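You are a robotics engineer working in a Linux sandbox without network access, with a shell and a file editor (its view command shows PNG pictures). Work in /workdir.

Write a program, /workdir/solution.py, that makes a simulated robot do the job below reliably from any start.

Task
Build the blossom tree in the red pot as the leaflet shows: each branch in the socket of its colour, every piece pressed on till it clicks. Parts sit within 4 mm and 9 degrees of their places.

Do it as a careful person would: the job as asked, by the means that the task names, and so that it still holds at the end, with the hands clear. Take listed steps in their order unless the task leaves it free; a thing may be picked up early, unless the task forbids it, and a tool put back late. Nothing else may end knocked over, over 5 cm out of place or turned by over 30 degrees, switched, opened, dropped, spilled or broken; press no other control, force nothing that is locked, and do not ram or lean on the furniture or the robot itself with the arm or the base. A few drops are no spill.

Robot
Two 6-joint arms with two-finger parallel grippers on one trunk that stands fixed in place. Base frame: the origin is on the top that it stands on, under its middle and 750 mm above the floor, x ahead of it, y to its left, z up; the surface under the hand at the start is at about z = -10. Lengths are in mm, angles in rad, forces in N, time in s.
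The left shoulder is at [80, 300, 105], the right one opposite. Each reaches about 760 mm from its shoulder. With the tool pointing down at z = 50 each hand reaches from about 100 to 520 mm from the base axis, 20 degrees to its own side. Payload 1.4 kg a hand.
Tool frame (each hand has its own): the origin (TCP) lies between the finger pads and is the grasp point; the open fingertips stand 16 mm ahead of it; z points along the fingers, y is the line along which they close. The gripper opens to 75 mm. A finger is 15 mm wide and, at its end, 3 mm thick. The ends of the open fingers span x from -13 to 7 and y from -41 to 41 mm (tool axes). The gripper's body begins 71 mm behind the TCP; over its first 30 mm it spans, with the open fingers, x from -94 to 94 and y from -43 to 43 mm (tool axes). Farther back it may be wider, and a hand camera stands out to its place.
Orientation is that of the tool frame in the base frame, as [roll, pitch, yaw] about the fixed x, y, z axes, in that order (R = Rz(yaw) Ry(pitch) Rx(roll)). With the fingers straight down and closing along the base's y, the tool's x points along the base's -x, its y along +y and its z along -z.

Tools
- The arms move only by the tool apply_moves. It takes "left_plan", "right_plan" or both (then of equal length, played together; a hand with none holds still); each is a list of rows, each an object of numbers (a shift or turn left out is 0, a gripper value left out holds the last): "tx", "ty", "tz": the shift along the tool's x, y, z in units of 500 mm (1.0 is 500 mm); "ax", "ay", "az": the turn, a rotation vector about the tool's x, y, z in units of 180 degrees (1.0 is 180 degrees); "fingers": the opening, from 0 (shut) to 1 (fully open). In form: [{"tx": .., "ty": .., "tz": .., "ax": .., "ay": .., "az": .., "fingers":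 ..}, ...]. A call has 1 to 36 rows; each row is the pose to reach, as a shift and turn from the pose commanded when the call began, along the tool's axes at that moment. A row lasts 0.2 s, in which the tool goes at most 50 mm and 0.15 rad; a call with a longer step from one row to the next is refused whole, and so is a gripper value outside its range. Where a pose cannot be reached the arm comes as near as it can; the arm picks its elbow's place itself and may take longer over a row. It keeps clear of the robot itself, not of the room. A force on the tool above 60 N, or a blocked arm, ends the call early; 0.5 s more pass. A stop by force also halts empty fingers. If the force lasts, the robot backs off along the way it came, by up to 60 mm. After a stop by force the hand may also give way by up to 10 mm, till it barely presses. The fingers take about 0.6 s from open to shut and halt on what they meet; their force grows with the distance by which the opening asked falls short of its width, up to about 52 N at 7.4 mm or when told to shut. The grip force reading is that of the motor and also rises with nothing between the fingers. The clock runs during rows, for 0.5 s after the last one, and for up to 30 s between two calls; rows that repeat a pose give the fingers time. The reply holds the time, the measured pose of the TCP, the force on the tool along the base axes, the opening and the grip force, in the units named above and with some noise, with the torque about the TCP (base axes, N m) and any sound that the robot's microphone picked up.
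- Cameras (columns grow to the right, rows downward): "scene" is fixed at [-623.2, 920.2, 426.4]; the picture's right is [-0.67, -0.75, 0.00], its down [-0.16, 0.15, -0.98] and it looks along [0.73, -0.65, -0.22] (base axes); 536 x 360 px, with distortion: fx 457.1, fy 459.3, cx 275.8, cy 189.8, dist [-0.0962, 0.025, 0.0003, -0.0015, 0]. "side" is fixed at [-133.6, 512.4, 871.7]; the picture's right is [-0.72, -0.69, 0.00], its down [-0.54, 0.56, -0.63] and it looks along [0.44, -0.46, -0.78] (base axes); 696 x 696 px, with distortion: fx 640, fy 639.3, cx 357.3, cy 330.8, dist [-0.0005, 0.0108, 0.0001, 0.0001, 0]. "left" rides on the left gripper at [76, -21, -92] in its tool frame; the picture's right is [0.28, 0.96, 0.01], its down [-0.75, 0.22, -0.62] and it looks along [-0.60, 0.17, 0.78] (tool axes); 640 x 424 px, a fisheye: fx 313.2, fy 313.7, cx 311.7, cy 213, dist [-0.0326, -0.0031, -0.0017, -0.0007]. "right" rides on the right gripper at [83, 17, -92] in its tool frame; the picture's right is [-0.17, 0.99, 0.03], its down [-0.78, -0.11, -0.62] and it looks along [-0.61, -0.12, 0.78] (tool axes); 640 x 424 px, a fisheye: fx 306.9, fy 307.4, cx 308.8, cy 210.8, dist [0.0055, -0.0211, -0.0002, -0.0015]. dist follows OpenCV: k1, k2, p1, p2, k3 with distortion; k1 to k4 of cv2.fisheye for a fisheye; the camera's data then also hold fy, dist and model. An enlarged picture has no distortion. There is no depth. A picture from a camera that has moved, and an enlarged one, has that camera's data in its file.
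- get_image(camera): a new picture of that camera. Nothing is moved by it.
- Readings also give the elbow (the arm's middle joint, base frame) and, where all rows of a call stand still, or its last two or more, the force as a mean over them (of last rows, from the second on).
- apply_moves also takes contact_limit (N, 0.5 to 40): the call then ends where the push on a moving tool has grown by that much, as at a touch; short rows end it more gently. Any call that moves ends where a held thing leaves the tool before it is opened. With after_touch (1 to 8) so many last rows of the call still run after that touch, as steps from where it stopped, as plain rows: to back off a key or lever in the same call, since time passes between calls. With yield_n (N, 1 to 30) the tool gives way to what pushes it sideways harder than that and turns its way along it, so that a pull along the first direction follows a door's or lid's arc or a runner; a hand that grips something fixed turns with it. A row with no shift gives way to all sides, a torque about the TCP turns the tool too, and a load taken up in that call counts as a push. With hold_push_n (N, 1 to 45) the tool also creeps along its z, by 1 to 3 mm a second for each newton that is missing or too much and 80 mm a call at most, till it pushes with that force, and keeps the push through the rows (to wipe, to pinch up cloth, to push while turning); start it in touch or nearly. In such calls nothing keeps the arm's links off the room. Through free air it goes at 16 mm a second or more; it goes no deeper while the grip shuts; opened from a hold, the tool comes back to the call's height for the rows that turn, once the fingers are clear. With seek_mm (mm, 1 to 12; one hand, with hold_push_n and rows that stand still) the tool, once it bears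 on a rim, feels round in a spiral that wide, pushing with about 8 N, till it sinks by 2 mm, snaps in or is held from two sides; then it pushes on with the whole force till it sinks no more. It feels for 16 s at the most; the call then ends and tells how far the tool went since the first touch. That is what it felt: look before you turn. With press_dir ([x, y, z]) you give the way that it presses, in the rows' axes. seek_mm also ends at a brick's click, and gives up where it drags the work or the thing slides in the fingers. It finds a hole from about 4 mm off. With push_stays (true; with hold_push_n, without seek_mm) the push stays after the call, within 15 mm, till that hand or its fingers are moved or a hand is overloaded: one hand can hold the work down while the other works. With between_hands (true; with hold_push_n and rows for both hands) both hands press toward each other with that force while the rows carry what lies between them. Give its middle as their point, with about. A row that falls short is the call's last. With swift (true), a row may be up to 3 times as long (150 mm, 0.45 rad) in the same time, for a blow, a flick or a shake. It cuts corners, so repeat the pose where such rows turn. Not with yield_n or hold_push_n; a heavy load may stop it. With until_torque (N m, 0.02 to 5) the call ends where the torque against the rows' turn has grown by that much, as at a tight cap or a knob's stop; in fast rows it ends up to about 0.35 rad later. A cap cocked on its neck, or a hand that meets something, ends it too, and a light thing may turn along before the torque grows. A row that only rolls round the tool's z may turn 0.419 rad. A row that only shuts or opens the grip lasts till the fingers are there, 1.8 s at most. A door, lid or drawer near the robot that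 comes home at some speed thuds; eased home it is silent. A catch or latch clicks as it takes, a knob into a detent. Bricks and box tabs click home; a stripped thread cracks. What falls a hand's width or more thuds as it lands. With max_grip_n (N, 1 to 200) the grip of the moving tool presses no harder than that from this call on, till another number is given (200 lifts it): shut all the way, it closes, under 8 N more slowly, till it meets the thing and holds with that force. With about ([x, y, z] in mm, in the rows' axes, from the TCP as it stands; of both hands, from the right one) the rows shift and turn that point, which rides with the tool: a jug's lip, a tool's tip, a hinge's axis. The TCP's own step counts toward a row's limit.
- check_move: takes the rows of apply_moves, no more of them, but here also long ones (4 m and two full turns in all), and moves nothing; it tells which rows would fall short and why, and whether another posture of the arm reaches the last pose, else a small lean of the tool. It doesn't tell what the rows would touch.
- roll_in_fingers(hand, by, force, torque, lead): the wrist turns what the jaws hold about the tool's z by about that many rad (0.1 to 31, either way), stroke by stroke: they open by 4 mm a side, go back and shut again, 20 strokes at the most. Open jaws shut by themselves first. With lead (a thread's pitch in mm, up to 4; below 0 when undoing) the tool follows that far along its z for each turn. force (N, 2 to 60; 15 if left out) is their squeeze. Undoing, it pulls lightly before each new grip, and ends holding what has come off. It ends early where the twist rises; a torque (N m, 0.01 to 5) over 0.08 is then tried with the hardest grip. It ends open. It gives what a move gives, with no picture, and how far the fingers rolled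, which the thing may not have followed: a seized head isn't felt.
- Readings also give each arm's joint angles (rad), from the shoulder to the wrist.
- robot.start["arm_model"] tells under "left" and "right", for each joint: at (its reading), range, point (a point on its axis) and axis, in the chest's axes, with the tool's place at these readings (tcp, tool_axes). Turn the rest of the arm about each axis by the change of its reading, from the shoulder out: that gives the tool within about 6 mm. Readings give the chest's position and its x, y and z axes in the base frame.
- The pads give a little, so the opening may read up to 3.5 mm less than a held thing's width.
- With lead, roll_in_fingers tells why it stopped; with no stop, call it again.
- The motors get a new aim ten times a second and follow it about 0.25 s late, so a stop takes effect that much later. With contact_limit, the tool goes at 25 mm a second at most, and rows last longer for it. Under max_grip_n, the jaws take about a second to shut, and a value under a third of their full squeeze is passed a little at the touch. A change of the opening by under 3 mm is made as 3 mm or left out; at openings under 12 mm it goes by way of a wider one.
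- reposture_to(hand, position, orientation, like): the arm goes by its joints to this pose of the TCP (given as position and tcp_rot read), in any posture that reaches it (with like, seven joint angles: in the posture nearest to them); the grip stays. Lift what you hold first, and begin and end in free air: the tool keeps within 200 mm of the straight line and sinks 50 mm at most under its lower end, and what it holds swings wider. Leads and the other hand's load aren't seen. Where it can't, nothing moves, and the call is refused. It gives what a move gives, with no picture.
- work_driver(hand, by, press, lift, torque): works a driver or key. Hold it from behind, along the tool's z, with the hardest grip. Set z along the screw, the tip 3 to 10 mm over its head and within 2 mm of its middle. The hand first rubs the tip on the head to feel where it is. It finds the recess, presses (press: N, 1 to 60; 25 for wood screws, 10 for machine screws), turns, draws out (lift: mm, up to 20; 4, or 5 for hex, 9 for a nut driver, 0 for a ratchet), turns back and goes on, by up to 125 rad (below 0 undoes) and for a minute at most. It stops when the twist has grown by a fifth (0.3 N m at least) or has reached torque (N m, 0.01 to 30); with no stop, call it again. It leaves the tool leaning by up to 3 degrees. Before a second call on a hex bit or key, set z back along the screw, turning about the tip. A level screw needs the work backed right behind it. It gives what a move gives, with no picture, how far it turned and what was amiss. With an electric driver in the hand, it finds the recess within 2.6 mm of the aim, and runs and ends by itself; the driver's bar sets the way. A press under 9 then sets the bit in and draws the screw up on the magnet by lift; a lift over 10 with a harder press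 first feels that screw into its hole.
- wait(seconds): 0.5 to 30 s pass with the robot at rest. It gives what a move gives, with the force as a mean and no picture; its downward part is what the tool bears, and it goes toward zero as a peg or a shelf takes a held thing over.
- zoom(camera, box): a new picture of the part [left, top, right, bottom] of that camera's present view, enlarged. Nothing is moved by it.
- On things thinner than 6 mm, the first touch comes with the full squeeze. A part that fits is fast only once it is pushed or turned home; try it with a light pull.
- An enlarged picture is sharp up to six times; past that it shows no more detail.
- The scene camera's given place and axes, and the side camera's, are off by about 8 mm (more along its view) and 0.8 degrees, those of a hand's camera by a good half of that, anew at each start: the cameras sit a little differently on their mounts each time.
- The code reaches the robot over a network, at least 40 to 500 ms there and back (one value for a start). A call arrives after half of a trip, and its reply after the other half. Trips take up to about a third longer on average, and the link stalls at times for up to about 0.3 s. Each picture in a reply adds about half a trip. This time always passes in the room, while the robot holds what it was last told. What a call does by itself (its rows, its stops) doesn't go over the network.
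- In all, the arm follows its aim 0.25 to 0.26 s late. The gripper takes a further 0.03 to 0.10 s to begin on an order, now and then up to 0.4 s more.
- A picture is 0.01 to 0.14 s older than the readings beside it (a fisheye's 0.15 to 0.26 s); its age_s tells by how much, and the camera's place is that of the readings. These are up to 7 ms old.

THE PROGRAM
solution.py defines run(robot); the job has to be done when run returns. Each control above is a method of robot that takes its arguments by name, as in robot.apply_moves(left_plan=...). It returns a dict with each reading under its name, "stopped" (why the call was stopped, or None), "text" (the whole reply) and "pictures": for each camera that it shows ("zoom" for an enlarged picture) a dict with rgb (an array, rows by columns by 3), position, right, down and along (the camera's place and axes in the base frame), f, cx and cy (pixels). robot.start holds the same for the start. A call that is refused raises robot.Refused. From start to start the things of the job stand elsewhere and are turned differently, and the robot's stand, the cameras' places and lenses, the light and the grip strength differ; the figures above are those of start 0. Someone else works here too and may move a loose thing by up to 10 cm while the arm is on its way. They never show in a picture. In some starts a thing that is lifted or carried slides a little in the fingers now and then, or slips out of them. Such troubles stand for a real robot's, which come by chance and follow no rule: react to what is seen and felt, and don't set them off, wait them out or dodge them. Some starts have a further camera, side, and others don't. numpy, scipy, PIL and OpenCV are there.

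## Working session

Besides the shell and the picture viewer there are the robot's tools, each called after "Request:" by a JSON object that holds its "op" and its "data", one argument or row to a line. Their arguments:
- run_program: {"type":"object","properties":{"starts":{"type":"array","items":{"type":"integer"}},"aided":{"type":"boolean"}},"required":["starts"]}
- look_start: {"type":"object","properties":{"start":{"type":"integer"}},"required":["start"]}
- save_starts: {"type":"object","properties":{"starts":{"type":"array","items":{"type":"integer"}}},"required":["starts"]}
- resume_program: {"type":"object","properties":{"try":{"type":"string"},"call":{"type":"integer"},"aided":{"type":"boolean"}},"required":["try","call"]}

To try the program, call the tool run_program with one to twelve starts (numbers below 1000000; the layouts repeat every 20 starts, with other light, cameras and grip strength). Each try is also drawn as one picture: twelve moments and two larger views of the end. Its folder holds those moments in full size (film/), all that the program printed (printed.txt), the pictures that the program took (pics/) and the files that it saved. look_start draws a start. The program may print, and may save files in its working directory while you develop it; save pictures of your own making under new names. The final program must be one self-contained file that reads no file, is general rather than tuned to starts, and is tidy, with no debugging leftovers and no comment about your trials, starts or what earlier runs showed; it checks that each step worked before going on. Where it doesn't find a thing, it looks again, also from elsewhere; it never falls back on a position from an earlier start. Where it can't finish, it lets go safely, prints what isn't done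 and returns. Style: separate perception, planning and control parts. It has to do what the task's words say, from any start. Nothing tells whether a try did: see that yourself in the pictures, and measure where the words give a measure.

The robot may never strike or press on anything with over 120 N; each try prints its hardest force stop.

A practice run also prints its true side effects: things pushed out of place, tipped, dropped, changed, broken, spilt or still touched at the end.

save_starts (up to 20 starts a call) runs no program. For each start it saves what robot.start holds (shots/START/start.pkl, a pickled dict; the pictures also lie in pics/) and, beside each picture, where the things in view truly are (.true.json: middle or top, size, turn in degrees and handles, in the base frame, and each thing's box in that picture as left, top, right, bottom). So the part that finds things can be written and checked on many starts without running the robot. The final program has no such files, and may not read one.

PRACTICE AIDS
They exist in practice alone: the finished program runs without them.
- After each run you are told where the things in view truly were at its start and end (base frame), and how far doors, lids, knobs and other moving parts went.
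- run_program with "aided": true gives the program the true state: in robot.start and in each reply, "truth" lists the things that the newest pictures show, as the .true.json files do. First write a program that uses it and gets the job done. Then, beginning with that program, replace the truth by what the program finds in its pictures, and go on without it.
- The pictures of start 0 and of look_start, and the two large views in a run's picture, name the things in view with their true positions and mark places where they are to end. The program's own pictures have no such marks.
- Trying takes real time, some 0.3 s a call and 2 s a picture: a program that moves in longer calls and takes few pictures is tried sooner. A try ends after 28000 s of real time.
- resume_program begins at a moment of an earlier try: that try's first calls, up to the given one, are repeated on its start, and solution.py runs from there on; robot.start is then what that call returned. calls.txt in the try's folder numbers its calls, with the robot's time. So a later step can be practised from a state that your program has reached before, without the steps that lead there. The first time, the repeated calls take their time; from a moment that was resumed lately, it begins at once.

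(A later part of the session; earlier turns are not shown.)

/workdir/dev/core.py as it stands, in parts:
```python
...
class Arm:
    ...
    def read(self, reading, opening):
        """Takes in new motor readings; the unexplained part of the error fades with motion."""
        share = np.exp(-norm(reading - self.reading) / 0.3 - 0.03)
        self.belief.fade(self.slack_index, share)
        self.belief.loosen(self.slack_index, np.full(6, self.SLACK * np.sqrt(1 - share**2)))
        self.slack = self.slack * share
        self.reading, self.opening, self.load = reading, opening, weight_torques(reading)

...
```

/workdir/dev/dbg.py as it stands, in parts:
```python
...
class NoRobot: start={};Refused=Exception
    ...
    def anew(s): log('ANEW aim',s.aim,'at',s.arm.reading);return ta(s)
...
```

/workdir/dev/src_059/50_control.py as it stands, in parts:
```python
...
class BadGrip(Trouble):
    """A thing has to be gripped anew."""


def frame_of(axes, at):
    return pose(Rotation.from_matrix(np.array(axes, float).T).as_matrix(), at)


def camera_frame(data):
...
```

```bash
cd /workdir; python3 - <<'E'
p='src/50_control.py'
s=open(p).read()
s=s.replace('''    """A thing has to be gripped anew."""

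''','''    """A thing has to be gripped anew."""


class Cramped(Trouble):
    """There is no room for the fingers round a thing."""

''',1)
open(p,'w').write(s)
E
cd dev; python3 build.py; python3 lint.py; cat ../src/70_fitting.py
```

```text
unused []
# ======================================================================================
# The job: the parts, how each is handled (Chooser plans it, Fitter does it)
# ======================================================================================

STEADYING_FORCE = 18.0
ALL_ROUND = range(0, 360, 12), range(-50, 51, 10)  # turns of a grip about a limb and along it
FLOWER_CORNERS = {"left": SHOULDERS["left"], "right": SHOULDERS["right"] + [70, -70, 0]}


class Part:
    """A place on the tree, the thing that goes there, and how that is handled.

    Each kind tells: depth, how far the thing sinks onto its seat; lead, from how far on it has
    surely found it; nose, its point that goes first; top, its point to press on; turns, by how many
    degrees it may be turned on its seat; opening, width and squeeze of the fingers; held_forces and
    forces, the pushes to try while it is held and with the fingertips; give and stir for those;
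    reserves, the push that the placing hand should be able to give and the one that it must.  Wood
    also tells its rests: the directions in its axes that point down when it lies on the table, the
    handiest first.
    """

    anchors = ()  # the parts on which the other hand may hold the tree down while this is pressed

    def __init__(self, name, thing, holder, seat):
        self.name, self.thing, self.holder, self.nominal_seat = name, thing, holder, seat
        self.belief, self.placed, self.earlier_clicks = holder.belief, False, np.inf
        self.rest, self.brush, self.bad_grips, self.bad_presses = None, 0.0, [], []

    def seat(self):
        if self.holder is None:
            return self.nominal_seat
        return self.holder.pose() @ pose(self.nominal_seat[:3, :3],
                                         self.belief.scale * self.nominal_seat[:3, 3])

    def elsewhere(self, place, rest=None):
        """The task of putting the thing in its rack instead, or on the table in a rest."""
        other = copy(self)
        other.holder, other.nominal_seat, other.rest = None, place, rest
        other.reserves, other.held_forces, other.bad_grips = (1, 1), (1,), []
        return other

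    def best_turn(self, ratings):
        """Of the ratings of grips that differ only by a turn about the seat, the best."""
        return ratings.reshape(len(self.turns), -1).max(0)

    def guesses(self, wide):
        """Poses to look for the thing in; it may have swivelled between the fingers, or tilted."""
        local, middle = self.thing.local, self.thing.shape.centre
        if not wide:
            return local[None]
        if isinstance(self.thing.holder, Arm):
            return swivels(np.arange(-60, 61, 10) * DEG) @ local
        return local @ pose(turn(np.vstack([0 * Z, 18 * DEG * ring(6)])), middle) @ pose(at=-middle)

    def as_placed(self, grips):
        """For some grips, the tool's poses against the seat."""
        return grips if self.rest is None else laid_down(self.thing, self.rest, grips)

    def worth(self, grips):
        """From 0 to 1, how well some grips serve where there is room for them."""
        return 1.0 if self.rest is None else np.exp(-overlean(self.rest, grips) / 0.12)

    def grips_across(self, knots, shares, spins, tilts):
        """Grips across a limb, at some shares of its length, in which the fingers miss the rest."""
        curve, balls = limb_curve(self.belief.scale * np.array(knots)), self.thing.balls()
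        grips = []
        for share in shares:
            (*point, radius), along = curve(share), unit(curve(share, 1)[:3])
            level = unit(along * [1, 1, 0] + 1e-6)
            heading = np.arctan2(level[1], level[0]) / DEG
            tools = fingertips_at((0, 0, 0), (heading, heading + 180), tilts)
            if self.has_fallen():
                tools = pose(towards(level, along, angle_between(level, along))) @ tools
            tools = (pose(about(along, np.array(spins) * DEG), point)[:, None] @ tools
                     @ pose(at=(4.5 if self.has_fallen() else 7) * Z))
            shut = hand_balls(max(2.5 * radius - 1.5, 9), -200 * Z)
            grips += [tool for tool in np.vstack(tools)
                      if ball_gaps(balls, moved_balls(tool, shut)).min() > -0.8]
        return np.reshape(grips, (-1, 4, 4))

    def has_fallen(self):
        return lean_of(self.thing.pose()) > 15 * DEG

    def take_as_seated(self):
        self.thing.holder, self.thing.local = self.holder, inverse(self.holder.pose()) @ self.seat()

    def reshape(self):
        """Gives the thing the shape that it has in its present holder."""

    def summit(self):
        return self.thing.point(self.top)

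    def bearable(self):
        """The push on the seat that does not tip the pot."""
        point = carry(inverse(self.holder.root().pose()), self.seat()[:3, 3]) / self.belief.scale
        return POT_LEAST_WEIGHT / max(norm(point[:2] / POT_FOOT, 4) - 1, 0.01)

    def clicked(self):
        """Whether there was a click since the thing was brought to its seat."""
        return self.belief.clicks > self.earlier_clicks

    def offset(self):
        return inverse(self.seat()) @ self.thing.pose()

    def sits(self):
        offset = self.offset()
        return norm(offset[:3, 3] - Z) < 3.5 and lean_of(offset) < 8 * DEG

    def tool_at(self, height):
        """Where the hand that holds the thing has to be for it to hover over its seat."""
        return self.seat() @ pose(at=height * Z) @ self.as_placed(inverse(self.thing.local))

    def height(self):
        """How far the held thing is above its seat."""
        return carry(self.thing.holder.pose() @ inverse(self.tool_at(0)) - np.eye(4),
                     self.seat()[:3, 3])[2]


class TrunkPart(Part):
    depth, lead, nose, top, turns = TRUNK_PEG, 3.2, -TRUNK_PEG * Z, TRUNK_FORK, (0,)
    opening, width, squeeze, give, stir = 31, 13.0, 200, 10, 0.15
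    reserves, held_forces, forces = (48, 48), (12, 19, 26, 33, 40, 48), (20, 28, 35, 42, 49, 56)
    rests = unit(np.array([[95, 5, -32], [45, 81, -37], [42, -80, -43]]))

    def grips(self):
        """From above across the fork; once it has fallen, from any side at fork or crown."""
        if not self.has_fallen():
            point = self.belief.scale * np.array([-2, -3, 88])
            return fingertips_at(point, (-90, 90), range(0, 41, 8))
        handles = [(TRUNK_STEM, (0.88,))] + [(crown_knots(name), (0.45,)) for name in CROWN_PINS]
        return np.vstack([self.grips_across(*handle, *ALL_ROUND) for handle in handles])

    def worth(self, grips):
        """It is pressed in only by a grip on the fork."""
        if self.holder:
            return norm(carry(grips, PINCH[None])[..., 0, :2], axis=-1) < 13
        return super().worth(grips)


class BranchPart(Part):
    depth, lead, nose, top, turns = BRANCH_PEG, 3.2, -BRANCH_PEG * Z, BRANCH_CUBE_TOP * Z, (0,)
    opening, width, squeeze, give, stir = 17, 9.0, 200, 10, 0.05
    reserves, held_forces, forces = (0, 0), (), (12, 20, 28, 35, 42, 49, 56)
    rests = unit(np.array([[30, -37, -88], [28, -5, -96], [25, 70, -67], [-31, -91, -28]]))

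    HANDLES = {"tip": (0.57, 0.6, 0.63, 0.66, 0.7), "left": (0.35, 0.45, 0.55),
               "right": (0.35, 0.45, 0.55)}  # how far along each limb it may be gripped

    def __init__(self, colour, branch, trunk):
        super().__init__(f"{colour} branch", branch, trunk, SOCKETS[colour])
        self.colour = colour

    def grips(self):
        """Across the limb or a twig: from above; once it has fallen, from any side."""
        handles, angles = self.HANDLES, (range(-36, 37, 9), range(-15, 41, 5))
        if self.has_fallen():
            handles, angles = dict.fromkeys(handles, np.arange(0.2, 0.9, 0.08)), ALL_ROUND
        return np.vstack([self.grips_across(branch_knots(self.colour, name), shares, *angles)
                          for name, shares in handles.items()])


class FlowerPart(Part):
    depth, lead, nose, top, turns = PIN_HEIGHT, 1.6, np.zeros(3), 23 * Z, range(0, 360, 15)
    opening, width, squeeze, give, stir = 42, 25.0, 7, 7, 0.05
    # Under a harder push, a held flower can slide between the fingers or be levered off its pin.
    reserves, held_forces, forces = (20, 9), (4,), (9, 13, 17, 20, 24, 28, 32, 36, 40)

    TILTS = np.array([-30, -20, -9, 3, 15, 25, 35])  # of the fingers against the stem
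    STEEP_TILTS = np.array([42, 50, 58, 70, 85, 139, 145, 155])  # for toppled flowers

    def __init__(self, flower, flowers, holder, twig, pin, anchors):
        name = f"{flower.name} on the {holder.name} ({twig})"
        super().__init__(name, flower, holder, pose(at=pin))
        self.choices = [other for other in flowers if other.name == flower.name]
        self.anchors = anchors

    def loose(self):
        return [flower for flower in self.choices if flower.is_loose()]

    def guesses(self, wide):
        """A flower may also have toppled, and its turn about the stem may be unknown."""
        thing, poses, head = self.thing, super().guesses(wide), self.belief.scale * 15 * Z
        if wide and not isinstance(thing.holder, Arm):
            leans = [about(Z, way * DEG) @ about(Y, lean * DEG) for lean in FLOWER_RESTS
                     for way in range(0, 360, 24 if lean % 180 else 360)]
            poses = pose(np.array(leans), carry(thing.local, head)) @ pose(at=-head)
        spins = np.arange(0, 72, 18 if wide else 72 if thing.turn_known else 12) * DEG
        return (poses[:, None] @ upright((0, 0, 0), spins)).reshape(-1, 4, 4)

    def reshape(self):
        thing, ratio = self.thing, 1.0
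        if isinstance(thing.holder, Arm):
            ratio = min(1.0, thing.holder.opening / self.belief.scale / FLOWER_WIDTH)
        thing.shape = flower_shape(thing.name, thing.local[1, :3], ratio)

    def grips(self):
        """Across the head; from below, a little nearer to the stem."""
        head, steep = self.belief.scale * 16 * Z, self.STEEP_TILTS
        tools = fingertips_at(head, self.turns, np.r_[self.TILTS, steep, -steep]) @ pose(at=7 * Z)
        return raised(tools, -4.5 * (tools[:, 2, 2] > 0))

    def worth(self, grips):
        return overlean(-Z, grips) < 2 * DEG if self.holder else super().worth(grips)


class Chooser:
    """Plans with which hand, and how, a part is gripped, placed and pressed."""

    def __init__(self, crew):
        self.crew, self.belief = crew, crew.belief

    def space(self, hand, opening, ignore=()):
        """The room that a hand has once the other one is out of its way."""
        return Space(self.belief, hand.arm, opening, [*self.belief.arms, *ignore], wary=True)

    def rate_picking(self, hand, part, grips=None):
        grips, frame = part.grips() if grips is None else grips, part.thing.pose()
        space, balls = self.space(hand, part.opening), moved_balls(frame, part.thing.balls())
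        under = np.r_[part.thing.centre()[:2], np.min(balls[:, 2] - balls[:, 3])]
        space.boxes.append(box(under - 35, under + [35, 35, 0]))  # whatever the thing lies on
        space.brush = part.brush
        return rate_tools(space, frame @ grips, part.depth + 6)

    def rate_placing(self, hand, part, grips=None):
        grips = part.grips() if grips is None else grips
        with self.belief.imagining():
            if part.holder:
                part.take_as_seated()
            else:
                part.thing.forget()
            space, tools = self.space(hand, part.opening), part.seat() @ part.as_placed(grips)
            ample, scant = (rate_pressing(space, tools, part.seat()[:3, 3], force)
                            for force in part.reserves)
            weights = np.maximum(ample, 0.2 * scant) * (part.worth(grips) > 0)
            if isinstance(part, FlowerPart) and not part.holder:
                weights *= np.maximum(overlean(-Z, grips) < 10 * DEG, rate_regrips(space, tools))
            return rate_tools(space, tools, part.depth + 6, weights)

    def best_grip(self, hand, part):
        """The rating of the best grip for both picking and placing, and that grip."""
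        grips = part.grips()
        placing = np.tile(part.best_turn(self.rate_placing(hand, part, grips)), len(part.turns))
        ways = norm(hand.arm.joints_for(part.thing.pose() @ grips) - hand.arm.joints(), axis=1)
        ratings = (self.rate_picking(hand, part, grips) * placing * part.worth(grips)
                   * novelty(grips, part.bad_grips))
        best = np.argmax(ratings * (1 - 0.1 * np.tanh(np.nan_to_num(ways))))
        return ratings[best], grips[best]

    def best_flower(self, hands, part):
        """The rating of the best grip on a loose flower that suits a part, the flower and the hand.

        The left hand reaches few of them, so the right one begins with those at its own foot.
        """
        trial, best = copy(part), (0.0, None, None)
        for hand in hands:
            corner = FLOWER_CORNERS[hand.side]
            for trial.thing in sorted(part.loose(), key=lambda f: norm(f.centre() - corner)):
                rating = self.best_grip(hand, trial)[0]
                best = max(best, (rating, trial.thing, hand), key=first)
                if rating > 0.35:
                    break
        return best

    def bare_places(self, part, radius):
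        """Places on the table with room for a part's thing and a hand, the most central first."""
        space, chosen = self.space(self.crew.left, 0, [part.thing]), []
        space.table = -np.inf
        places = flat_grid(((120, 460), (-200, 460)), 20.0).reshape(-1, 3) + self.belief.table * Z
        places = places[space.gaps(balls_at(places + 20 * Z, radius)) > 0]
        overhead = np.minimum(space.gaps(balls_at(places + 110 * Z, 120)), 0)
        for place in places[np.argsort(norm(places - 250 * X, axis=1) - 5 * overhead)]:
            if all(norm(place - other) > 39 for other in chosen):
                chosen.append(place)
        return chosen

    def flower_stop(self, part):
        """The task of standing a flower where it can well be taken again for a part."""
        hands, carrier, trial = self.crew.hands, self.crew.carrier(part.thing), copy(part)

        def by_tilt(rate, task):
            return np.array([task.best_turn(rate(hand, task)) for hand in hands])

        placing, picking, best = by_tilt(self.rate_placing, part) + 1e-3, 1e-3, (0.0, None)
        for trial.thing in part.loose():
            picking = np.maximum(picking, by_tilt(self.rate_picking, trial))
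        for place in self.bare_places(part, 45):
            stop = part.elsewhere(upright(place), -Z)
            there = by_tilt(self.rate_placing, stop)
            arriving, leaving = (np.max(there * need) / np.max(need) for need in (picking, placing))
            rating = min(leaving, self.turn_seat(carrier, stop) if carrier else arriving)
            best = max(best, (rating, stop), key=first)
            if rating > 0.45:
                break
        return best[1]

    def wood_stop(self, part):
< truncated lines 298-341 >
...)

    def presses(self, part):
        """Ways to press on a part, the best first: hand, tool pose, anchor and tool pose there."""
        options, point = [], part.summit()
        for hand in self.crew.hands:
            tools, ratings = rate_presses(self.space(hand, 0), point, part.forces[-1])
            near = norm(hand.arm.pose()[:3, 3] - point) < 90
            ratings *= (1 + near) * novelty(tools, part.bad_presses)
            for _ in range(min(3, np.count_nonzero(ratings))):
                tool = tools[ratings.argmax()]
                hold, *steadying = self.steadying(hand, tool, part)
                options.append((hold * ratings.max(), hand, tool, *steadying))
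                ratings *= novelty(tools, [tool])
        return [option[1:] for option in sorted(options, key=first, reverse=True)]

    def steadying(self, hand, tool, part):
        """Where to hold the tree down, if at all, while a hand presses: rating, part, tool pose."""
        best, helper = (min(part.bearable() / 28, 1) ** 6, None, None), self.crew.other(hand)
        joints = hand.arm.joints_for(raised(tool, 10))
        aim = joints + strain(hand.arm, joints, part.summit(), -part.forces[-1] * Z)
        with self.belief.imagining():
            hand.arm.read(hand.arm.reading_for(joints), 0)
            space = self.crew.space(helper, opening=0, wary=True)
        for anchor in part.anchors:
            lever = np.tanh(norm((anchor.summit() - part.summit())[:2]) / 120)
            if lever > 2 * best[0]:
                tools, ratings = rate_presses(space, anchor.summit(), STEADYING_FORCE)
                apart = arms_apart(helper.arm, helper.arm.joints_for(tools), hand.arm, aim)
                ratings *= 0.8 * lever * np.where(apart, 1, 0.3) * novelty(tools, part.bad_presses)
                best = max(best, (ratings.max(), anchor, tools[ratings.argmax()]), key=first)
        return best

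    def ease(self, parts):
        """From 0 to 1, how much room there is for the hardest step with some parts."""
        def placing(hand, part):
            if isinstance(part, FlowerPart):
                return 3 * self.rate_placing(hand, part).max()
            return 18 * self.best_grip(hand, part)[0]

        def pressing(hand, part):
            part.take_as_seated()
            return 10 * rate_presses(self.space(hand, 0), part.summit(), part.forces[-1])[1].max()

        least = 1.0
        with self.belief.imagining():
            for part, rate in product(parts, (placing, pressing)):
                rating = least and rate(self.crew.left, part)
                if rating < least:
                    least = np.clip(rate(self.crew.right, part), rating, least)
        return least


class Fitter:
    """Picks up parts, puts them on their seats and presses them home."""

    def __init__(self, crew, chooser):
        self.crew, self.belief, self.chooser = crew, crew.belief, chooser

    def see(self, hand, part, shift, spin, enough=0.5):
        """Looks at a part's thing, which may have moved a little; tells whether it is there."""
        belief, thing, doubt = self.belief, part.thing, part.thing.doubt()
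        part.reshape()
        thing.loosen(shift, spin, thing.holder.pose() if isinstance(thing.holder, Arm) else None)
        picture = hand.picture(thing.centre(), 1.25 * thing.shape.size + max(20, 4 * doubt))
        before, best, result = belief.snapshot(), 0.0, belief.snapshot()
        for wide, reach in ((False, 8.0), (True, max(14.0, 3 * doubt))):
            belief.restore(before)
            thing.loosen(5.0 * wide, 10 * DEG * wide, pose(at=thing.centre()))
            share = locate(belief, picture, thing, part.guesses(wide), reach)
            mistaken = thing.is_loose() and len(belief.loose_near(thing.centre(), 12)) > 1
            if share > max(enough, best + 0.05, 0.62 * wide) and not mistaken:
                best, result = share, belief.snapshot()
            if best > 0.75:
                break
        belief.restore(result)
        thing.turn_known = best > 0
        return thing.turn_known

    def approach(self, hand, part):
        """Brings the open fingers near a thing, looking at it on the way; gives the grip."""
        crew, thing, hoped = self.crew, part.thing, 0.0
        crew.park(crew.other(hand))
        for share in (1.0, 0.45, 0.45, 0.45):
            rating, grip = self.chooser.best_grip(hand, part)
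            if rating <= 0.3 * hoped:
                raise Cramped(f"there is too little room to grip the {thing.name}")
            hoped, tool = rating, thing.pose() @ grip
            _, way = way_out(crew.space(hand, opening=part.opening), tool, 2.0)
            if share == 1 or rows_needed(hand.arm.pose(), pose(at=way) @ tool) > 0.7:
                crew.reach(hand, pose(at=way) @ tool, opening=part.opening)
            if share < 1:
                hand.line(pose(at=share * way) @ tool)
            if not self.see(hand, part, [0.5, 0.5, 0.2], 0.5 * DEG):
                break
            change = inverse(tool) @ thing.pose() @ grip
            if share < 1 and norm(change[:3, 3]) < 4 and norm(turn_vector(change)) < 4 * DEG:
                return grip
        raise Trouble(f"the {thing.name} is not where it was")

    def pick(self, hand, part):
        thing, arm, part.earlier_clicks = part.thing, hand.arm, np.inf
        grip = self.approach(hand, part)
        thing.taken_from, thing.turn_known = thing.taken_from + [thing.pose()], False
        hand.line(thing.pose() @ grip)
        hand.settle(thing.pose() @ grip, FINGERTIP, 1.2)
        hand.grip(0, part.squeeze)
        if not hand.holds() or abs(arm.opening - self.belief.scale * part.width) > 6:
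            raise Trouble(f"the fingers missed the {thing.name}")
        thing.turn_known = True
        thing.hand_to(arm)
        thing.local = pose(at=-Y * carry(thing.local @ grip, PINCH)) @ thing.local
        hand.line(raised(arm.pose(), part.depth + 8))
        self.see(hand, part, [1.0, 0.4, 1.0], 3 * DEG, enough=0.7)
        if not hand.holds():
            raise Trouble(f"the {thing.name} is not in the hand")

    def watch(self, hands, part):
        """Measures a thing against its seat, allowing for either to have been shifted."""
        belief, thing = self.belief, part.thing
        pot = part.holder and part.holder.root()
        tree = [t for t in belief.things if t.root() is pot and t is not thing]
        part.reshape()
        view = (part.seat()[:3, 3] + thing.centre()) / 2, thing.shape.size + 50
        pictures = [hand.picture(*view) for hand in (hands if tree else hands[:1])]
        before, results = belief.snapshot(), []
        for shift, slide in ((0.3, 0.0), (6.0, 0.0), (6.0, 4.0)):
            belief.restore(before)
            thing.loosen(slide, 2 * slide * DEG, hands[0].arm.pose())
            if tree:
                pot.loosen([shift, shift, 0], [0, 0, 0.7 * shift * DEG])
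            shares = [observe(belief, picture, [thing] + tree) for picture in pictures]
            own, *others = (max(seen.get(t, 0) for seen in shares) for t in [thing] + tree)
            worst = min(own, np.mean(sorted(others)[-2:] or [1]))
            total = sum(sum(seen.values()) for seen in shares)
            results.append((total - 0.1 * len(results), worst, belief.snapshot()))
            if worst > 0.7:
                break
        _, worst, state = max(results, key=first)
        belief.restore(state)
        if worst < FITS and tree:
            raise Trouble(f"the {thing.name} or its seat is not where it should be")

    def bring(self, hand, part):
        """Carries a thing to above its seat."""
        self.chooser.turn_seat(hand, part)
        if part.holder and not self.chooser.can_place(hand, part):
            raise BadGrip(f"the {part.thing.name} cannot be placed as it is held")
        self.crew.park(self.crew.other(hand))
        self.crew.reach(hand, part.tool_at(part.depth + 9), 10.0)
        if part.holder:
            self.post_helper(hand, part)
            part.earlier_clicks = self.belief.clicks

    def post_helper(self, hand, part, anew=False):
        """Brings the other hand's camera to see a seat from the side, past the holding fingers.

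        Posted anew, it takes a view unlike its present one.
        """
        helper, target = self.crew.other(hand), part.seat()[:3, 3] + part.depth * Z
        own, present = (unit(target - h.arm.camera()[:3, 3]) for h in (hand, helper))
        tool = part.tool_at(0)
        seated, rim = hand.arm.joints_for(tool), carry(part.seat(), 4 * ring(4) + 3 * Z)
        past = strain(hand.arm, seated, target, -max(part.held_forces, default=0) * Z)
        aims = np.linspace(seated, seated + past, 4)

        def cost(joints, directions):
            rays = rim[:, None, None] - np.multiply.outer(np.arange(8, 40, 2), directions)
            hidden = in_fingers(carry(inverse(tool), rays), hand.arm.opening).any(1).mean(0)
            return (abs(directions @ own) + 0.8 * hidden
                    + anew * (directions @ present > np.cos(25 * DEG))
                    + 0.15 * norm(joints - helper.arm.joints(), axis=1)
                    - 3 * arms_apart(helper.arm, joints, hand.arm, aims))

        for farthest, spare, aside in ((260, 25, 0.4), (300, 30, 1.0), (360, 70, 1.0)):
            if self.crew.face(helper, target, (140, farthest), cost=cost, spare=spare, aside=aside):
                break

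    def insert(self, hand, part):
        """Feels a hovering thing onto its seat, and presses it on if its grip allows that."""
        thing, depth = part.thing, self.belief.scale * part.depth

        def measure(share):
            thing.loosen(share * np.array([2.5, 0.4, 2.5]) + 0.1,
                         share * np.array([2, 4, 2]) * DEG + 0.005, hand.arm.pose())
            self.watch([hand, self.crew.other(hand)], part)

        measure(1.0)
        for misses, radius in enumerate((1.5, 2.0, 2.5)):
            if misses and part.holder:
                hand.line(part.tool_at(depth + 9))
                self.post_helper(hand, part, anew=True)
                measure(1.0)
            hand.line(part.tool_at(depth + 4))
            measure(0.1)
            nose, seat = carry(thing.local, self.belief.scale * part.nose), part.seat()[:3, 3]
            hand.settle(part.tool_at(depth + 3), nose, 1.0)
            hand.feel_down(part.tool_at(depth + 1.5), part.tool_at(depth - 6), radius, seat)
            if part.height() > depth - part.lead:
                continue
            hand.line(part.tool_at(0.5), 3.0, free=False)
            if part.height() > 4 and part.rest is None:
                wobble = (3 + misses) * DEG
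                hand.feel_down(part.tool_at(part.height()), part.tool_at(0), 0.5, seat, wobble)
            if part.height() < 4 or part.rest is not None:
                if not part.clicked():
                    hand.press(seat, part.held_forces, part.give, part.stir)
                if part.clicked() or not part.holder:
                    return
                part.held_forces = ()
                measure(1.0)
                if part.sits():
                    return
        raise BadGrip(f"the {part.name} does not go on")

    def release(self, hand, part):
        part.thing.hand_to(part.holder)
        if part.holder:
            part.take_as_seated()
        part.reshape()
        part.placed = True
        hand.grip(part.opening)
        self.crew.back_off(hand)
        if part.holder:
            self.check_seated([hand, self.crew.other(hand)], part)
        elif not self.see(hand, part, 2, 6 * DEG, enough=0.62):
            raise Trouble(f"the {part.thing.name} did not stay as it was put")

    def check_seated(self, hands, part):
        part.thing.loosen(1.0, 2 * DEG)
        part.thing.root().loosen([1.5, 1.5, 0], [0, 0, DEG])
        self.watch(hands, part)
        if not part.sits():
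            raise Trouble(f"the {part.name} does not sit right")

    def look_at(self, part, enough=0.5):
        """Looks closely for a thing, from several sides if need be; gives the hand that sees it."""
        place = part.thing.centre()
        for hand in sorted(self.crew.hands, key=lambda hand: norm(place - SHOULDERS[hand.side])):
            self.crew.park(self.crew.other(hand))
            if (self.crew.face(hand, place, (140, 260), aside=0.8)
                    and self.see(hand, part, 2, 5 * DEG, enough)):
                return hand
        return None

    def is_seated(self, part):
        hand = self.look_at(part)
        if hand:
            self.watch([hand], part)
        return bool(hand) and part.sits()

    def choose_press(self, part):
        """Clears the way for the hand that is to press on a part; gives the forces and the way."""
        crew = self.crew
        for hand, tool, anchor, helper_tool in self.chooser.presses(part):
            for mover in crew.hands if anchor else [crew.other(hand)]:
                crew.park(mover)
            joints = hand.arm.joints_for(tool)
            per_newton = strain(hand.arm, joints, part.summit(), -Z)
            forces = list(part.forces)
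            while forces[-1] >= part.forces[-1] / 2:
                if hand.can_aim_at(joints + forces[-1] * per_newton):
                    return forces, hand, tool, anchor, helper_tool
                forces.pop()
        raise Trouble(f"there is no room to press on the {part.name}")

    @contextmanager
    def touching(self, hand, part, stance):
        """Keeps the shut fingers of a hand on a part meanwhile, in a pose against its top."""
        def tool(height):
            return pose(at=part.summit() + height * Z) @ stance

        _, way = way_out(self.crew.space(hand, opening=0), tool(8))
        self.crew.reach(hand, pose(at=way) @ tool(8), 10.0, opening=0)
        hand.line(tool(8))
        self.watch([hand], part)
        hand.settle(tool(3), FINGERTIP)
        hand.line(tool(-0.5), 2.0, free=False)
        yield
        hand.line(tool(8), free=False)
        self.crew.back_off(hand)

    def push_home(self, part):
        """Presses a thing on with the fingertips; the other hand keeps the tree from tipping."""
        forces, hand, tool, anchor, helper_tool = self.choose_press(part)
        helper, stance = self.crew.other(hand), pose(at=-part.summit()) @ tool
        part.bad_presses.append(tool)
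        with ExitStack() as stack:
            if anchor:
                part.bad_presses.append(helper_tool)
                helper_stance = pose(at=-anchor.summit()) @ helper_tool
                stack.enter_context(self.touching(helper, anchor, helper_stance))
                stack.enter_context(helper.bearing_on(anchor.summit(), STEADYING_FORCE))
            with self.touching(hand, part, stance):
                if not part.clicked():
                    hand.press(part.summit(), forces, part.give, part.stir)
        self.check_seated([hand], part)
        if not part.clicked():
            raise Trouble(f"the {part.name} did not click")
```

```bash
cd /workdir; cat src/60_job.py; cat dev/dbg.py
```

```text
# ======================================================================================
# The job: moving about and finding the parts
# ======================================================================================

ROBOT_FIXTURES = [box((-200, -65, -50), (65, 65, 700)), box((15, -410, -50), (105, 410, 25))]
UNSEEN_GROUND = [box((130, -700, -50), (700, 900, 75)), box((310, -30, 0), (700, 270, 160)),
                 box((420, -400, 0), (800, 900, 270))]
# Where a hand goes to overlook the table: its bearing from the shoulder and its heading, degrees.
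LOOKOUTS = {"left": ((-45, -45), (-15, -15), (25, 25), (40, -65), (5, 105), (-55, 45)),
            "right": ((55, 55), (25, 25), (-10, -10), (-40, 65), (20, -55), (60, -45), (60, -15))}
PARKED = {"left": (25, 25), "right": (-10, -10)}
KIT_AREA, FALL_AREA = ((110, 500), (-120, 620)), ((70, 560), (-180, 640))
FLOWER_AREAS = {"left": ((80, 540), (-100, 560)), "right": ((80, 540), (-540, 120))}
POT_YAWS, ALL_YAWS = np.arange(-60, 61, 6) * DEG, np.arange(0, 360, 3) * DEG


def furniture(trunk, branches):
    """Boxes around the stand, the racks, the leaflet, the wall and the neighbouring work place."""
    leaning = pose(about(Y, 14 * DEG), (62, 0, -TRUNK_IN_STAND))
    leaflet = box((0, -580, -40), (300, 120, 300))
    around_stand = [box((-27, -38, -40), (27, 38, 0)), (leaning @ leaflet[0], leaflet[1]),
                    box((260, -900, -40), (600, 1200, 900)), box((-300, 375, -40), (300, 1200, 25)),
                    box((100, 430, -40), (300, 1200, 270))]
    parts = [(trunk, part) for part in around_stand]
    parts += [(branch, box((-19, -50, -40), (28, 50, 5))) for branch in branches]
    return [(upright(thing.pose()[:3, 3], yaw_of(thing.pose())) @ middle, half)
            for thing, (middle, half) in parts]


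class Crew:
    """Both hands with what they know: moves that avoid the room, and looking at things."""

    def __init__(self, robot):
        self.belief, self.rng = Belief(), np.random.default_rng(0)
        self.belief.fixtures = ROBOT_FIXTURES + UNSEEN_GROUND
        self.hands = [Hand(robot, self.belief, side) for side in SHOULDERS]
        self.left, self.right = self.hands

    def space(self, hand, **options):
        return Space(self.belief, hand.arm, **options)

    def go(self, hand, goals, gap=14.0, opening=None, tries=3):
        """Moves to the first of some postures that a free path leads to.

        The fingers take a new opening on the way, or at the end if they start close to something.
        """
        space, start = self.space(hand, opening=opening), hand.arm.joints()
        if opening is not None and space.clearance(start)[0] < abs(opening - hand.arm.opening) / 3:
            arrived = self.go(hand, goals, gap, None, tries)
            if arrived:
                hand.grip(opening)
            return arrived
        for goal, _ in zip(goals, range(tries)):
            for wanted, rounds in ((max(gap, 30), 40), (max(gap, 20), 60), (gap, 250)):
                path = plan_path(space, start, goal, wanted, self.rng, rounds)
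                if path:
                    hand.follow(path, opening)
                    return True
        return False

    def face(self, hand, target, distance, gap=14.0, opening=None, **options):
        """Brings a hand's camera to where it sees a target."""
        space = self.space(hand, opening=opening)
        return self.go(hand, viewpoints(space, target, distance, gap, self.rng, **options), gap,
                       opening)

    def lookout(self, hand, bearing, heading):
        """A high posture near the shoulder from which a hand overlooks the table."""
        tool = pose(tool_turn(0, 0.16) @ about(Z, (bearing - heading) * DEG), (235, 0, 80))
        return hand.arm.offset + joints_for(upright((0, 0, 0), bearing * DEG) @ tool)

    def other(self, hand):
        return self.left if hand is self.right else self.right

    def carrier(self, thing):
        return next((hand for hand in self.hands if thing.holder is hand.arm), None)

    def park(self, hand):
        """Takes a hand out of the other one's way; that one may have to make room first."""
        for mover in (hand, self.other(hand), hand):
            goal = self.lookout(mover, *PARKED[mover.side])
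            if (norm(goal - mover.arm.joints()) < 0.1 or self.go(mover, [goal])) and mover is hand:
                return
        raise Trouble(f"the {hand.side} hand has no free way back")

    def reach(self, hand, tool, gap=12.0, opening=None):
        if not self.go(hand, [hand.arm.joints_for(tool)], gap, opening):
            raise Trouble(f"the {hand.side} hand has no free way")

    def let_go(self, hand):
        """Lowers what a hand holds till it all but touches something, and opens the fingers."""
        for thing in [thing for thing in self.belief.things if thing.holder is hand.arm]:
            tools = raised(hand.arm.pose(), -np.arange(0, 400, 2))
            hand.line(tools[np.argmax(self.space(hand).clearance(hand.arm.joints_for(tools)) < 1)])
            hand.grip(hand.arm.opening + 15)
            thing.hand_to(None)

    def back_off(self, hand):
        """Draws a hand straight back if it is close to something."""
        space, tool = self.space(hand), hand.arm.pose()
        if space.clearance(hand.arm.joints())[0] < 12:
            hand.line(pose(at=way_out(space, tool)[1]) @ tool, 8.0)


class Survey:
    """Finds the parts and calibrates the arms on them."""

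    def __init__(self, crew):
        self.crew, self.belief, self.seen_from = crew, crew.belief, {}
        self.missed_at = []  # where a close look did not show the flower that was expected

    def learn_camera(self, hand):
        """Draws the hand back, then finds the camera's colour cast and its place on the hand."""
        arm = hand.arm
        for lookout in ((0, 0),) + LOOKOUTS[hand.side]:
            hand.follow([arm.joints(), self.crew.lookout(hand, *lookout)], opening=30)
            arm.gains = np.ones(3)
            arm.gains = grey_gains(hand.wide_picture().rgb)
            pictures = []
            for opening in (30, FULL_OPENING):
                hand.play([hand.aim], opening)
                pictures.append(hand.picture(carry(arm.pose(), 5 * Z), opening + 45))
            if fit_mount(self.belief, pictures):
                return
        raise Trouble(f"the {hand.side} camera does not show the fingers")

    def overlook(self, hand, lookouts):
        pictures = []
        for bearing, heading in lookouts:
            self.crew.go(hand, [self.crew.lookout(hand, bearing, heading)])
            pictures.append(hand.wide_picture())
        return pictures

    def fresh_view(self, hand, target, size, distance, gap, stride=1.0):
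        """A picture of a target from a posture unlike those that the hand has looked from."""
        earlier = self.seen_from.setdefault(hand.side, [hand.arm.joints()])
        self.crew.face(hand, target, distance, gap, spare=0.75 * distance[0],
                       cost=lambda joints, _: (abs(cdist(joints, earlier).min(1) - stride)
                                               + 0.2 * norm(joints - earlier[-1], axis=1)))
        earlier.append(hand.arm.joints())
        return hand.picture(target, size)

    def find(self, hand, thing, colour, pictures, search, put):
        """Tries a thing in the poses that a search gives; looks from elsewhere till it is found."""
        belief = self.belief
        for aside in (0, -15, 15, -30):
            if aside:
                pictures = self.overlook(hand, np.add(LOOKOUTS[hand.side], aside))
            before, results = belief.snapshot(), []
            for frame in search(belief, pictures, thing.shape):
                for picture in pictures:
                    put(frame)
                    share = observe(belief, picture, [thing]).get(thing, 0)
                    if share and colour_share(belief, picture, thing, colour) > 0.5:
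                        results.append((share * picture.share_shown(thing), belief.snapshot()))
                    belief.restore(before)
            share, state = max(results, key=first, default=(0, None))
            if share > 0.55:
                belief.restore(state)
                hand.sync()
                return
        raise Trouble(f"the {thing.name} was not found")

    def find_upright(self, hand, thing, colour, pictures, height, doubt=3.0, **options):
        self.find(hand, thing, colour, pictures,
                  partial(sweep, height=height, area=KIT_AREA, **options),
                  partial(thing.stand, height=height, shift=doubt))

    def find_fallen(self, wood):
        crew, left = self.crew, self.crew.left
        crew.park(crew.right)
        space = crew.space(left, ignore=[wood])
        self.find(left, wood, "bark", self.overlook(left, LOOKOUTS["left"]),
                  partial(hunt, area=FALL_AREA, room=space.room, rng=crew.rng),
                  partial(wood.put, None, spreads=[3] * 3 + [5 * DEG] * 3))

    def calibrate(self, hand, things, gap):
        """Learns an arm's errors from several views of some things."""
        belief, pictures = self.belief, []
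        unknown = belief.cov.copy()
        for stride in (0.0, 0.5, 0.9, 1.3, 1.3, 1.3):
            target = np.mean([thing.centre() for thing in things], 0)
            pictures.append(self.fresh_view(hand, target, 270, (190, 280), gap, stride))
            observe(belief, pictures[-1], things)
        # The first updates were linearised far from the truth, so the pictures are taken in anew.
        belief.cov = unknown
        for picture in pictures:
            observe(belief, picture, things)
        self.crew.go(hand, [self.crew.lookout(hand, *LOOKOUTS[hand.side][0])], gap)

    def find_wood(self):
        """Finds the pot, the trunk and the branches, and from them the furniture around."""
        crew, belief, left = self.crew, self.belief, self.crew.left
        for hand in crew.hands:
            self.learn_camera(hand)
        pot, trunk = Thing(belief, "pot", pot_shape()), Thing(belief, "trunk", trunk_shape())
        branches = {c: Thing(belief, f"{c} branch", branch_shape(c)) for c in SOCKETS}
        self.find_upright(left, pot, "dark", self.overlook(left, LOOKOUTS["left"][:1]), POT_HEIGHT,
                          doubt=20.0, yaws=POT_YAWS, sizes=np.linspace(0.85, 1.15, 7), cell=3.0)
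        self.calibrate(left, [pot], 30.0)
        pictures = self.overlook(left, LOOKOUTS["left"])
        self.find_upright(left, trunk, "bark", pictures, TRUNK_IN_STAND, yaws=ALL_YAWS)
        for colour, branch in branches.items():
            self.find_upright(left, branch, colour, pictures, BRANCH_IN_RACK, yaws=ALL_YAWS)
            branch.loosen(0, DEG)
        for thing in [*branches.values(), trunk]:
            belief.fixtures = ROBOT_FIXTURES + furniture(trunk, branches.values())
            view = self.fresh_view(left, thing.centre(), 1.3 * thing.shape.size, (150, 240), 30.0)
            observe(belief, view, belief.things)
        belief.fixtures = ROBOT_FIXTURES + furniture(trunk, branches.values())
        crew.go(left, [crew.lookout(left, 0, 0)])
        belief.fixtures.append(box((100, -600, -50), (600, 0, 40)))
        self.calibrate(crew.right, [pot, trunk], 35.0)
        belief.fixtures.pop()
        return pot, trunk, branches

    def find_tree(self, pot, hand):
        """Looks whether the pot, with all that is on it, is still in place; else searches it."""
        belief = self.belief
        tree = [thing for thing in belief.things if thing.root() is pot]
        self.crew.park(self.crew.other(hand))
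        pot.loosen([8, 8, 0], [0, 0, 6 * DEG])
        for stride in (0.0, 0.5):
            picture = self.fresh_view(hand, pot.point(40 * Z), 270, (190, 300), 25.0, stride)
            shares = observe(belief, picture, tree)
            if sum(shares.values()) > 0.55 * len(tree):
                return
        self.find_upright(hand, pot, "bark" if tree[1:] else "dark",
                          self.overlook(hand, LOOKOUTS[hand.side][:2]), POT_HEIGHT,
                          yaws=POT_YAWS, cell=3.0)

    def spot(self, hand, aside, enough):
        """The kinds and the heads' places of likely flowers that a hand sees, the best first."""
        self.crew.park(self.crew.other(hand))
        pictures = self.overlook(hand, np.add(LOOKOUTS[hand.side], aside))
        spots, space = [], self.crew.space(hand)
        for score, kind, head in spot_flowers(self.belief, pictures, FLOWER_AREAS[hand.side]):
            score *= 0.8 ** sum(norm(place - head) < 20 for place in self.missed_at)
            if score > enough and space.room(head[None] + 6 * Z) > 1:
                spots.append((score, kind, head))
        return [spot[1:] for spot in sorted(spots, key=first, reverse=True)]

    def find_flowers(self, flowers):
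        """Looks for loose flowers afresh; gives those that it finds astray from the pegs.

        Those that it does not find stay out of the way.
        """
        belief, crew, missing, strays = self.belief, self.crew, list(flowers), []
        for hand in crew.hands:
            crew.park(hand)
        for flower in flowers:
            flower.forget()
        for look in ((crew.right, 0, 0.42), (crew.left, 0, 0.45),
                     (crew.right, -12, 0.2), (crew.left, 12, 0.2)):
            for kind, head in self.spot(*look) if missing else ():
                flower = next((flower for flower in missing if flower.name == kind), None)
                if flower and not belief.loose_near(head, 22):
                    flower.stand(upright(head), BOARD_HEIGHT)
                    foot = head - belief.scale * FLOWER_HEAD * Z
                    if (norm(flower.pose()[:3, 3] - foot) > 3
                            or min(norm(belief.pegs - foot, axis=1), default=0) > 10):
                        flower.local = upright(foot)
                        flower.loosen([4, 4, 6], 0)
                        strays.append(flower)
                    missing.remove(flower)
        if not len(belief.pegs):
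            belief.pegs = np.reshape([flower.pose()[:3, 3] for flower in flowers
                                      if flower not in missing + strays], (-1, 3))
        return strays
from core import *
import core,pickle,time,os
np.set_printoptions(precision=2,suppress=True,linewidth=170)
def draw(belief,pic,owners=None,size=533,text='',crop=False):
    owners=owners or belief.things+belief.arms
    os_=outlines(belief,pic,owners);tc=inverse(pic.arm.camera())
    for o in os_: o.place(pic,tc)
    x0=np.zeros(2);sd=pic.size.max()
    if crop and os_:
        u=np.vstack([o.pixels for o in os_]);lo,hi=u.min(0)-15,u.max(0)+15;sd=(hi-lo).max();x0=(lo+hi)/2-sd/2
    k=size/sd;im=cv2.warpAffine(pic.rgb[...,::-1],np.array([[k,0,-k*x0[0]],[0,k,-k*x0[1]]]),(size,size),flags=cv2.INTER_LINEAR)
    im=(255*(np.clip(im,0,255)/255)**.75).astype(np.uint8)
    for o in os_:
        r,s=find_edges(pic,o,max(2.5,.5*o.per_mm))
        for u,a,b in zip(o.pixels,r,s):
            cv2.circle(im,tuple(int(v) for v in np.round((u-x0)*k*16)),13,(255,255,0) if b>.08 and abs(a)<max(1.2,.3*o.per_mm) else (255,0,255),-1,cv2.LINE_AA,4)
    im=np.ascontiguousarray(im[::-1,::-1])
    cv2.putText(im,text,(4,14),0,.45,(0,0,0),3);cv2.putText(im,text,(4,14),0,.45,(255,255,255),1)
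    return im
def sheet(ims,name='a',cols=3):
    ims=list(ims);ims+=[ims[0]*0]*(-len(ims)%cols)
    cv2.imwrite(f'/workdir/view/{name}.png',np.vstack([np.hstack(ims[i:i+cols]) for i in range(0,len(ims),cols)]))
def p6(T): return np.r_[T[:3,3],Rotation.from_matrix(T[:3,:3]).as_euler('xyz',degrees=True)]
def nm(o): return getattr(o,'name',None) or o.side
def sh(s): return ' '.join(f'{nm(o)}:{v:.2f}' for o,v in s.items())
def armstr(a): return f'{a.side} off{a.offset/DEG} sag{a.sag/DEG} base{p6(a.base)}'
class Log:
    f=None;n=0;calls=0;t0=time.time();depth=0;time=0
def log(*a):
    if Log.f is None: Log.f=open('log.txt','w')
    print(f'[{Log.calls} {Log.time:.0f}s {time.time()-Log.t0:.0f}]',*a,file=Log.f,flush=True)
class Spy:
    def __init__(s,r): s.r=r;s.start=r.start;s.Refused=r.Refused
    def __getattr__(s,k):
        if k.startswith('__') or k=='r': raise AttributeError(k)
        def f(**kw):
            Log.calls+=1;r=getattr(s.r,k)(**kw);Log.time=r.get('time',Log.time)
            x={k:v for k,v in r.items() if not k.startswith(('left_','right_','chest','truth','text','time','pictures','left joints','right joints')) and v}
            if x and k=='apply_moves': log('REPLY',x)
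            if r.get('truth'): Log.truth=r['truth']
            return r
        return f
    def __getstate__(s): return {}
def hook(job=None):
    """log every picture once, with the belief as it stands when the next robot call is made"""
    ob,lo,pi,se=core.observe,core.locate,Hand.picture,Hand.send;pend=[]
    def flush():
        for p in pend:
            B=p.arm.belief
            if hasattr(p,'txt'): cv2.imwrite(f'ov_{p.n:04d}.jpg',draw(B,p,size=640,text=f'{p.n} {p.arm.side} {p.txt}'))
        pend.clear()
    def observe(B,p,o):
        s=ob(B,p,o)
        if not Log.depth: p.txt=sh(s);log('see',p.n,p.arm.side,p.txt,'| miss' if not s else '','s=%.4f'%B.scale)
        return s
    def locate(B,p,t,*a,**k):
        Log.depth+=1;s=lo(B,p,t,*a,**k);Log.depth-=1;p.txt=f'loc {t.name}:{s:.2f}';log('locate',p.n,p.arm.side,p.txt);return s
    def picture(s,*a,**k):
        flush();p=pi(s,*a,**k);p.n=Log.calls;pend.append(p);p.txt=''
        if getattr(Log,'keep',1):
            rgb=p.rgb;p.rgb=None;pickle.dump(p,open(f'pic_{p.n:04d}.pkl','wb'));p.rgb=rgb
        return p
    def send(s,*a,**k): flush();return se(s,*a,**k)
    core.observe=observe;core.locate=locate;Hand.picture=picture;Hand.send=send;Log.flush=flush;log('start')
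def loadpic(run,n):
    import glob
    d=glob.glob(f'/workdir/runs/{run}')[0];p=pickle.load(open(f'{d}/pic_{n:04d}.pkl','rb'))
    p.rgb=cv2.GaussianBlur((cv2.imread(sorted(glob.glob(f'{d}/pics/*_zoom.png'),key=lambda f:int(f.split('/')[-1].split('_')[0]))[sorted(glob.glob(f'{d}/pic_*.pkl')).index(f'{d}/pic_{n:04d}.pkl')-len(glob.glob(f'{d}/pic_*.pkl'))])[...,::-1]*p.arm.gains).astype(np.float32),(0,0),.8);return p
def save(name,**st):
    Log.flush();pickle.dump(st,open(f'ck_{name}.pkl','wb'));log('CHECKPOINT',name,Log.calls)
def load(run,name,robot):
    st=pickle.load(open(f'/workdir/runs/{run}/ck_{name}.pkl','rb'));sp=Spy(robot)
    for h in st['crew'].hands: h.robot=sp;h.reply=robot.start;h.__dict__.setdefault('swing',h.arm.reading[0]);h.__dict__.setdefault('drag',np.zeros(6));h.__dict__.setdefault('bias',np.zeros(6));h.__dict__.setdefault('friction',JOINT_FRICTION)
    return st
def rep(h): return f"{h.side} F{h.value('contact_force')} op{h.value('opening')} g{h.value('gripper_force')} tcp{p6(h.arm.pose())}"
def picns(r): return sorted(int(f[-8:-4]) for f in __import__('glob').glob(f'/workdir/runs/{r}/pic_*.pkl'))
class NoRobot: start={};Refused=Exception
def trace():
    import functools
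    def wrap(cls,name,post=None):
        f=getattr(cls,name)
        @functools.wraps(f)
        def g(s,*a,**k):
            for x in a:
                if isinstance(x,Part): Log.part=x
            try: r=f(s,*a,**k)
            except Trouble as t: log('TROUBLE in',name,t);raise
            if post: log(name,post(s,a,k,r))
            return r
        setattr(cls,name,g)
    def off():
        p=getattr(Log,'part',None)
        if p is None or p.thing is None: return ''
        o=p6(p.offset());return f'off{o.round(1)}' if norm(o[:3])<40 else ''
    def st(h): return f"{h.side[0]} F{h.value('contact_force').round().astype(int)} op{h.value('opening')} g{h.value('gripper_force'):.0f} {off()}"
    wrap(Hand,'line',lambda s,a,k,r:f'e{(s.arm.pose()-a[0])[:3,3].round(1)} {st(s)}')
    wrap(Hand,'feel_down',lambda s,a,k,r:st(s))
    wrap(Hand,'grip',lambda s,a,k,r:st(s))
    pl=Hand.play
    def play(s,aims,*a,**k):
        pl(s,aims,*a,**k)
        if __import__('sys')._getframe(1).f_code.co_name=='press': log(' push',s.value('contact_force').round(),s.value('opening'),off(),'tip',(carry(s.arm.pose(),FINGERTIP)-Log.tip).round(1),(turn_vector(s.arm.pose()@inverse(Log.T))/DEG).round(1),'oth',s.reply[('left' if s.side=='right' else 'right')+'_contact_force'][2])
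    pr=Hand.press
    def press(s,p,f,*a,**k):
        Log.T=s.arm.pose();Log.tip=carry(s.arm.pose(),FINGERTIP)
        if f: log('press',s.side[0],p6(s.arm.pose()).round(),'d',(p-Log.tip).round(1),a,'st',strain(s.arm,s.arm.joints(),p,-f[-1]*Z))
        return pr(s,p,f,*a,**k)
    Hand.press=press
    Hand.play=play
    wrap(Chooser,'turn_seat',lambda s,a,k,r:f'{a[0].side} {r:.2f}')
    wrap(Chooser,'ease',lambda s,a,k,r:f'{r:.2f}')
    wrap(Fitter,'choose_press',lambda s,a,k,r:f'{r[0][-1]} {r[1].side} {r[3] and r[3].name}')
    wrap(Builder,'turn_tree',lambda s,a,k,r:p6(s.pot.pose()))
    wrap(Chooser,'best_flower',lambda s,a,k,r:f'{r[2] and r[2].side} {r[0]:.2g} {r[1] and r[1].centre().round()}');wrap(Survey,'find_fallen',lambda s,a,k,r:p6(a[0].pose()));wrap(Fitter,'see',lambda s,a,k,r:f'{r} {p6(a[1].thing.pose()).round()} lean {lean_of(a[1].thing.pose())/DEG:.0f}')
    wrap(Survey,'find_flowers',lambda s,a,k,r:f'{sum(f.is_loose() for f in a[0])}/{len(a[0])}')
    wrap(Fitter,'watch',lambda s,a,k,r:off())
    pp=core.plan_path
    def plan_path(sp,a,b,gap,*r):
        t=time.time();p=pp(sp,a,b,gap,*r)
        if not p or gap<30: log('path',sp.arm.side,gap,p and len(p),'%.1fs'%(time.time()-t),*((sp.clearance([a,b]),a,b) if not p and gap<20 else ()))
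        return p
    core.plan_path=plan_path
    ta=Hand.take_aim_anew
    def anew(s): log('ANEW aim',s.aim,'at',s.arm.reading);return ta(s)
    Hand.take_aim_anew=anew
    fc=Crew.face
    def face(s,*a,**k):
        r=fc(s,*a,**k)
        if not r: log('NOFACE')
        return r
    Crew.face=face
    for n in ('pick','bring','insert','release','push_home'): wrap(Fitter,n,lambda s,a,k,r:f'DONE {off()} clicked={Log.part.clicked()} local{p6(Log.part.thing.local).round(1)}')
    for n in ('advance','recover'): wrap(Builder,n)
    mo=Builder.mount
    def mount(s,part):
        if part.holder is None: log('RELAY',p6(part.seat()),part.rest);return mo(s,part)
        save(str(19-len(s.todo)),b=s,crew=s.crew);log('PART',19-len(s.todo),part.name);return mo(s,part)
    Builder.mount=mount
def world(n):
    old=n in (21,22,23,24,28,29,34,38)
    st=load(f'{"019" if old else "025"}_start{n}','wood',NoRobot);B=st['crew'].belief
    if old: B.fixtures.pop();st['fl']=[]
    st['trunk'].shape=trunk_shape()
    for c in st['br']: st['br'][c].shape=branch_shape(c)
    return st
def seat_it(p): s=p.seat();p.thing.holder=p.holder;p.thing.local=inverse(p.holder.pose())@s
def at_pic(run,n=None):
    n=n or picns(run)[-1];B=pickle.load(open(f'/workdir/runs/{run}/pic_{n:04d}.pkl','rb')).arm.belief
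    class H: pass
    crew=Crew.__new__(Crew);crew.belief=B;crew.hands=[H(),H()];crew.left,crew.right=crew.hands;crew.rng=np.random.default_rng(0)
    for h,a in zip(crew.hands,B.arms): h.arm=a;h.side=a.side
    return crew,Chooser(crew),{t.name:t for t in B.things}
```

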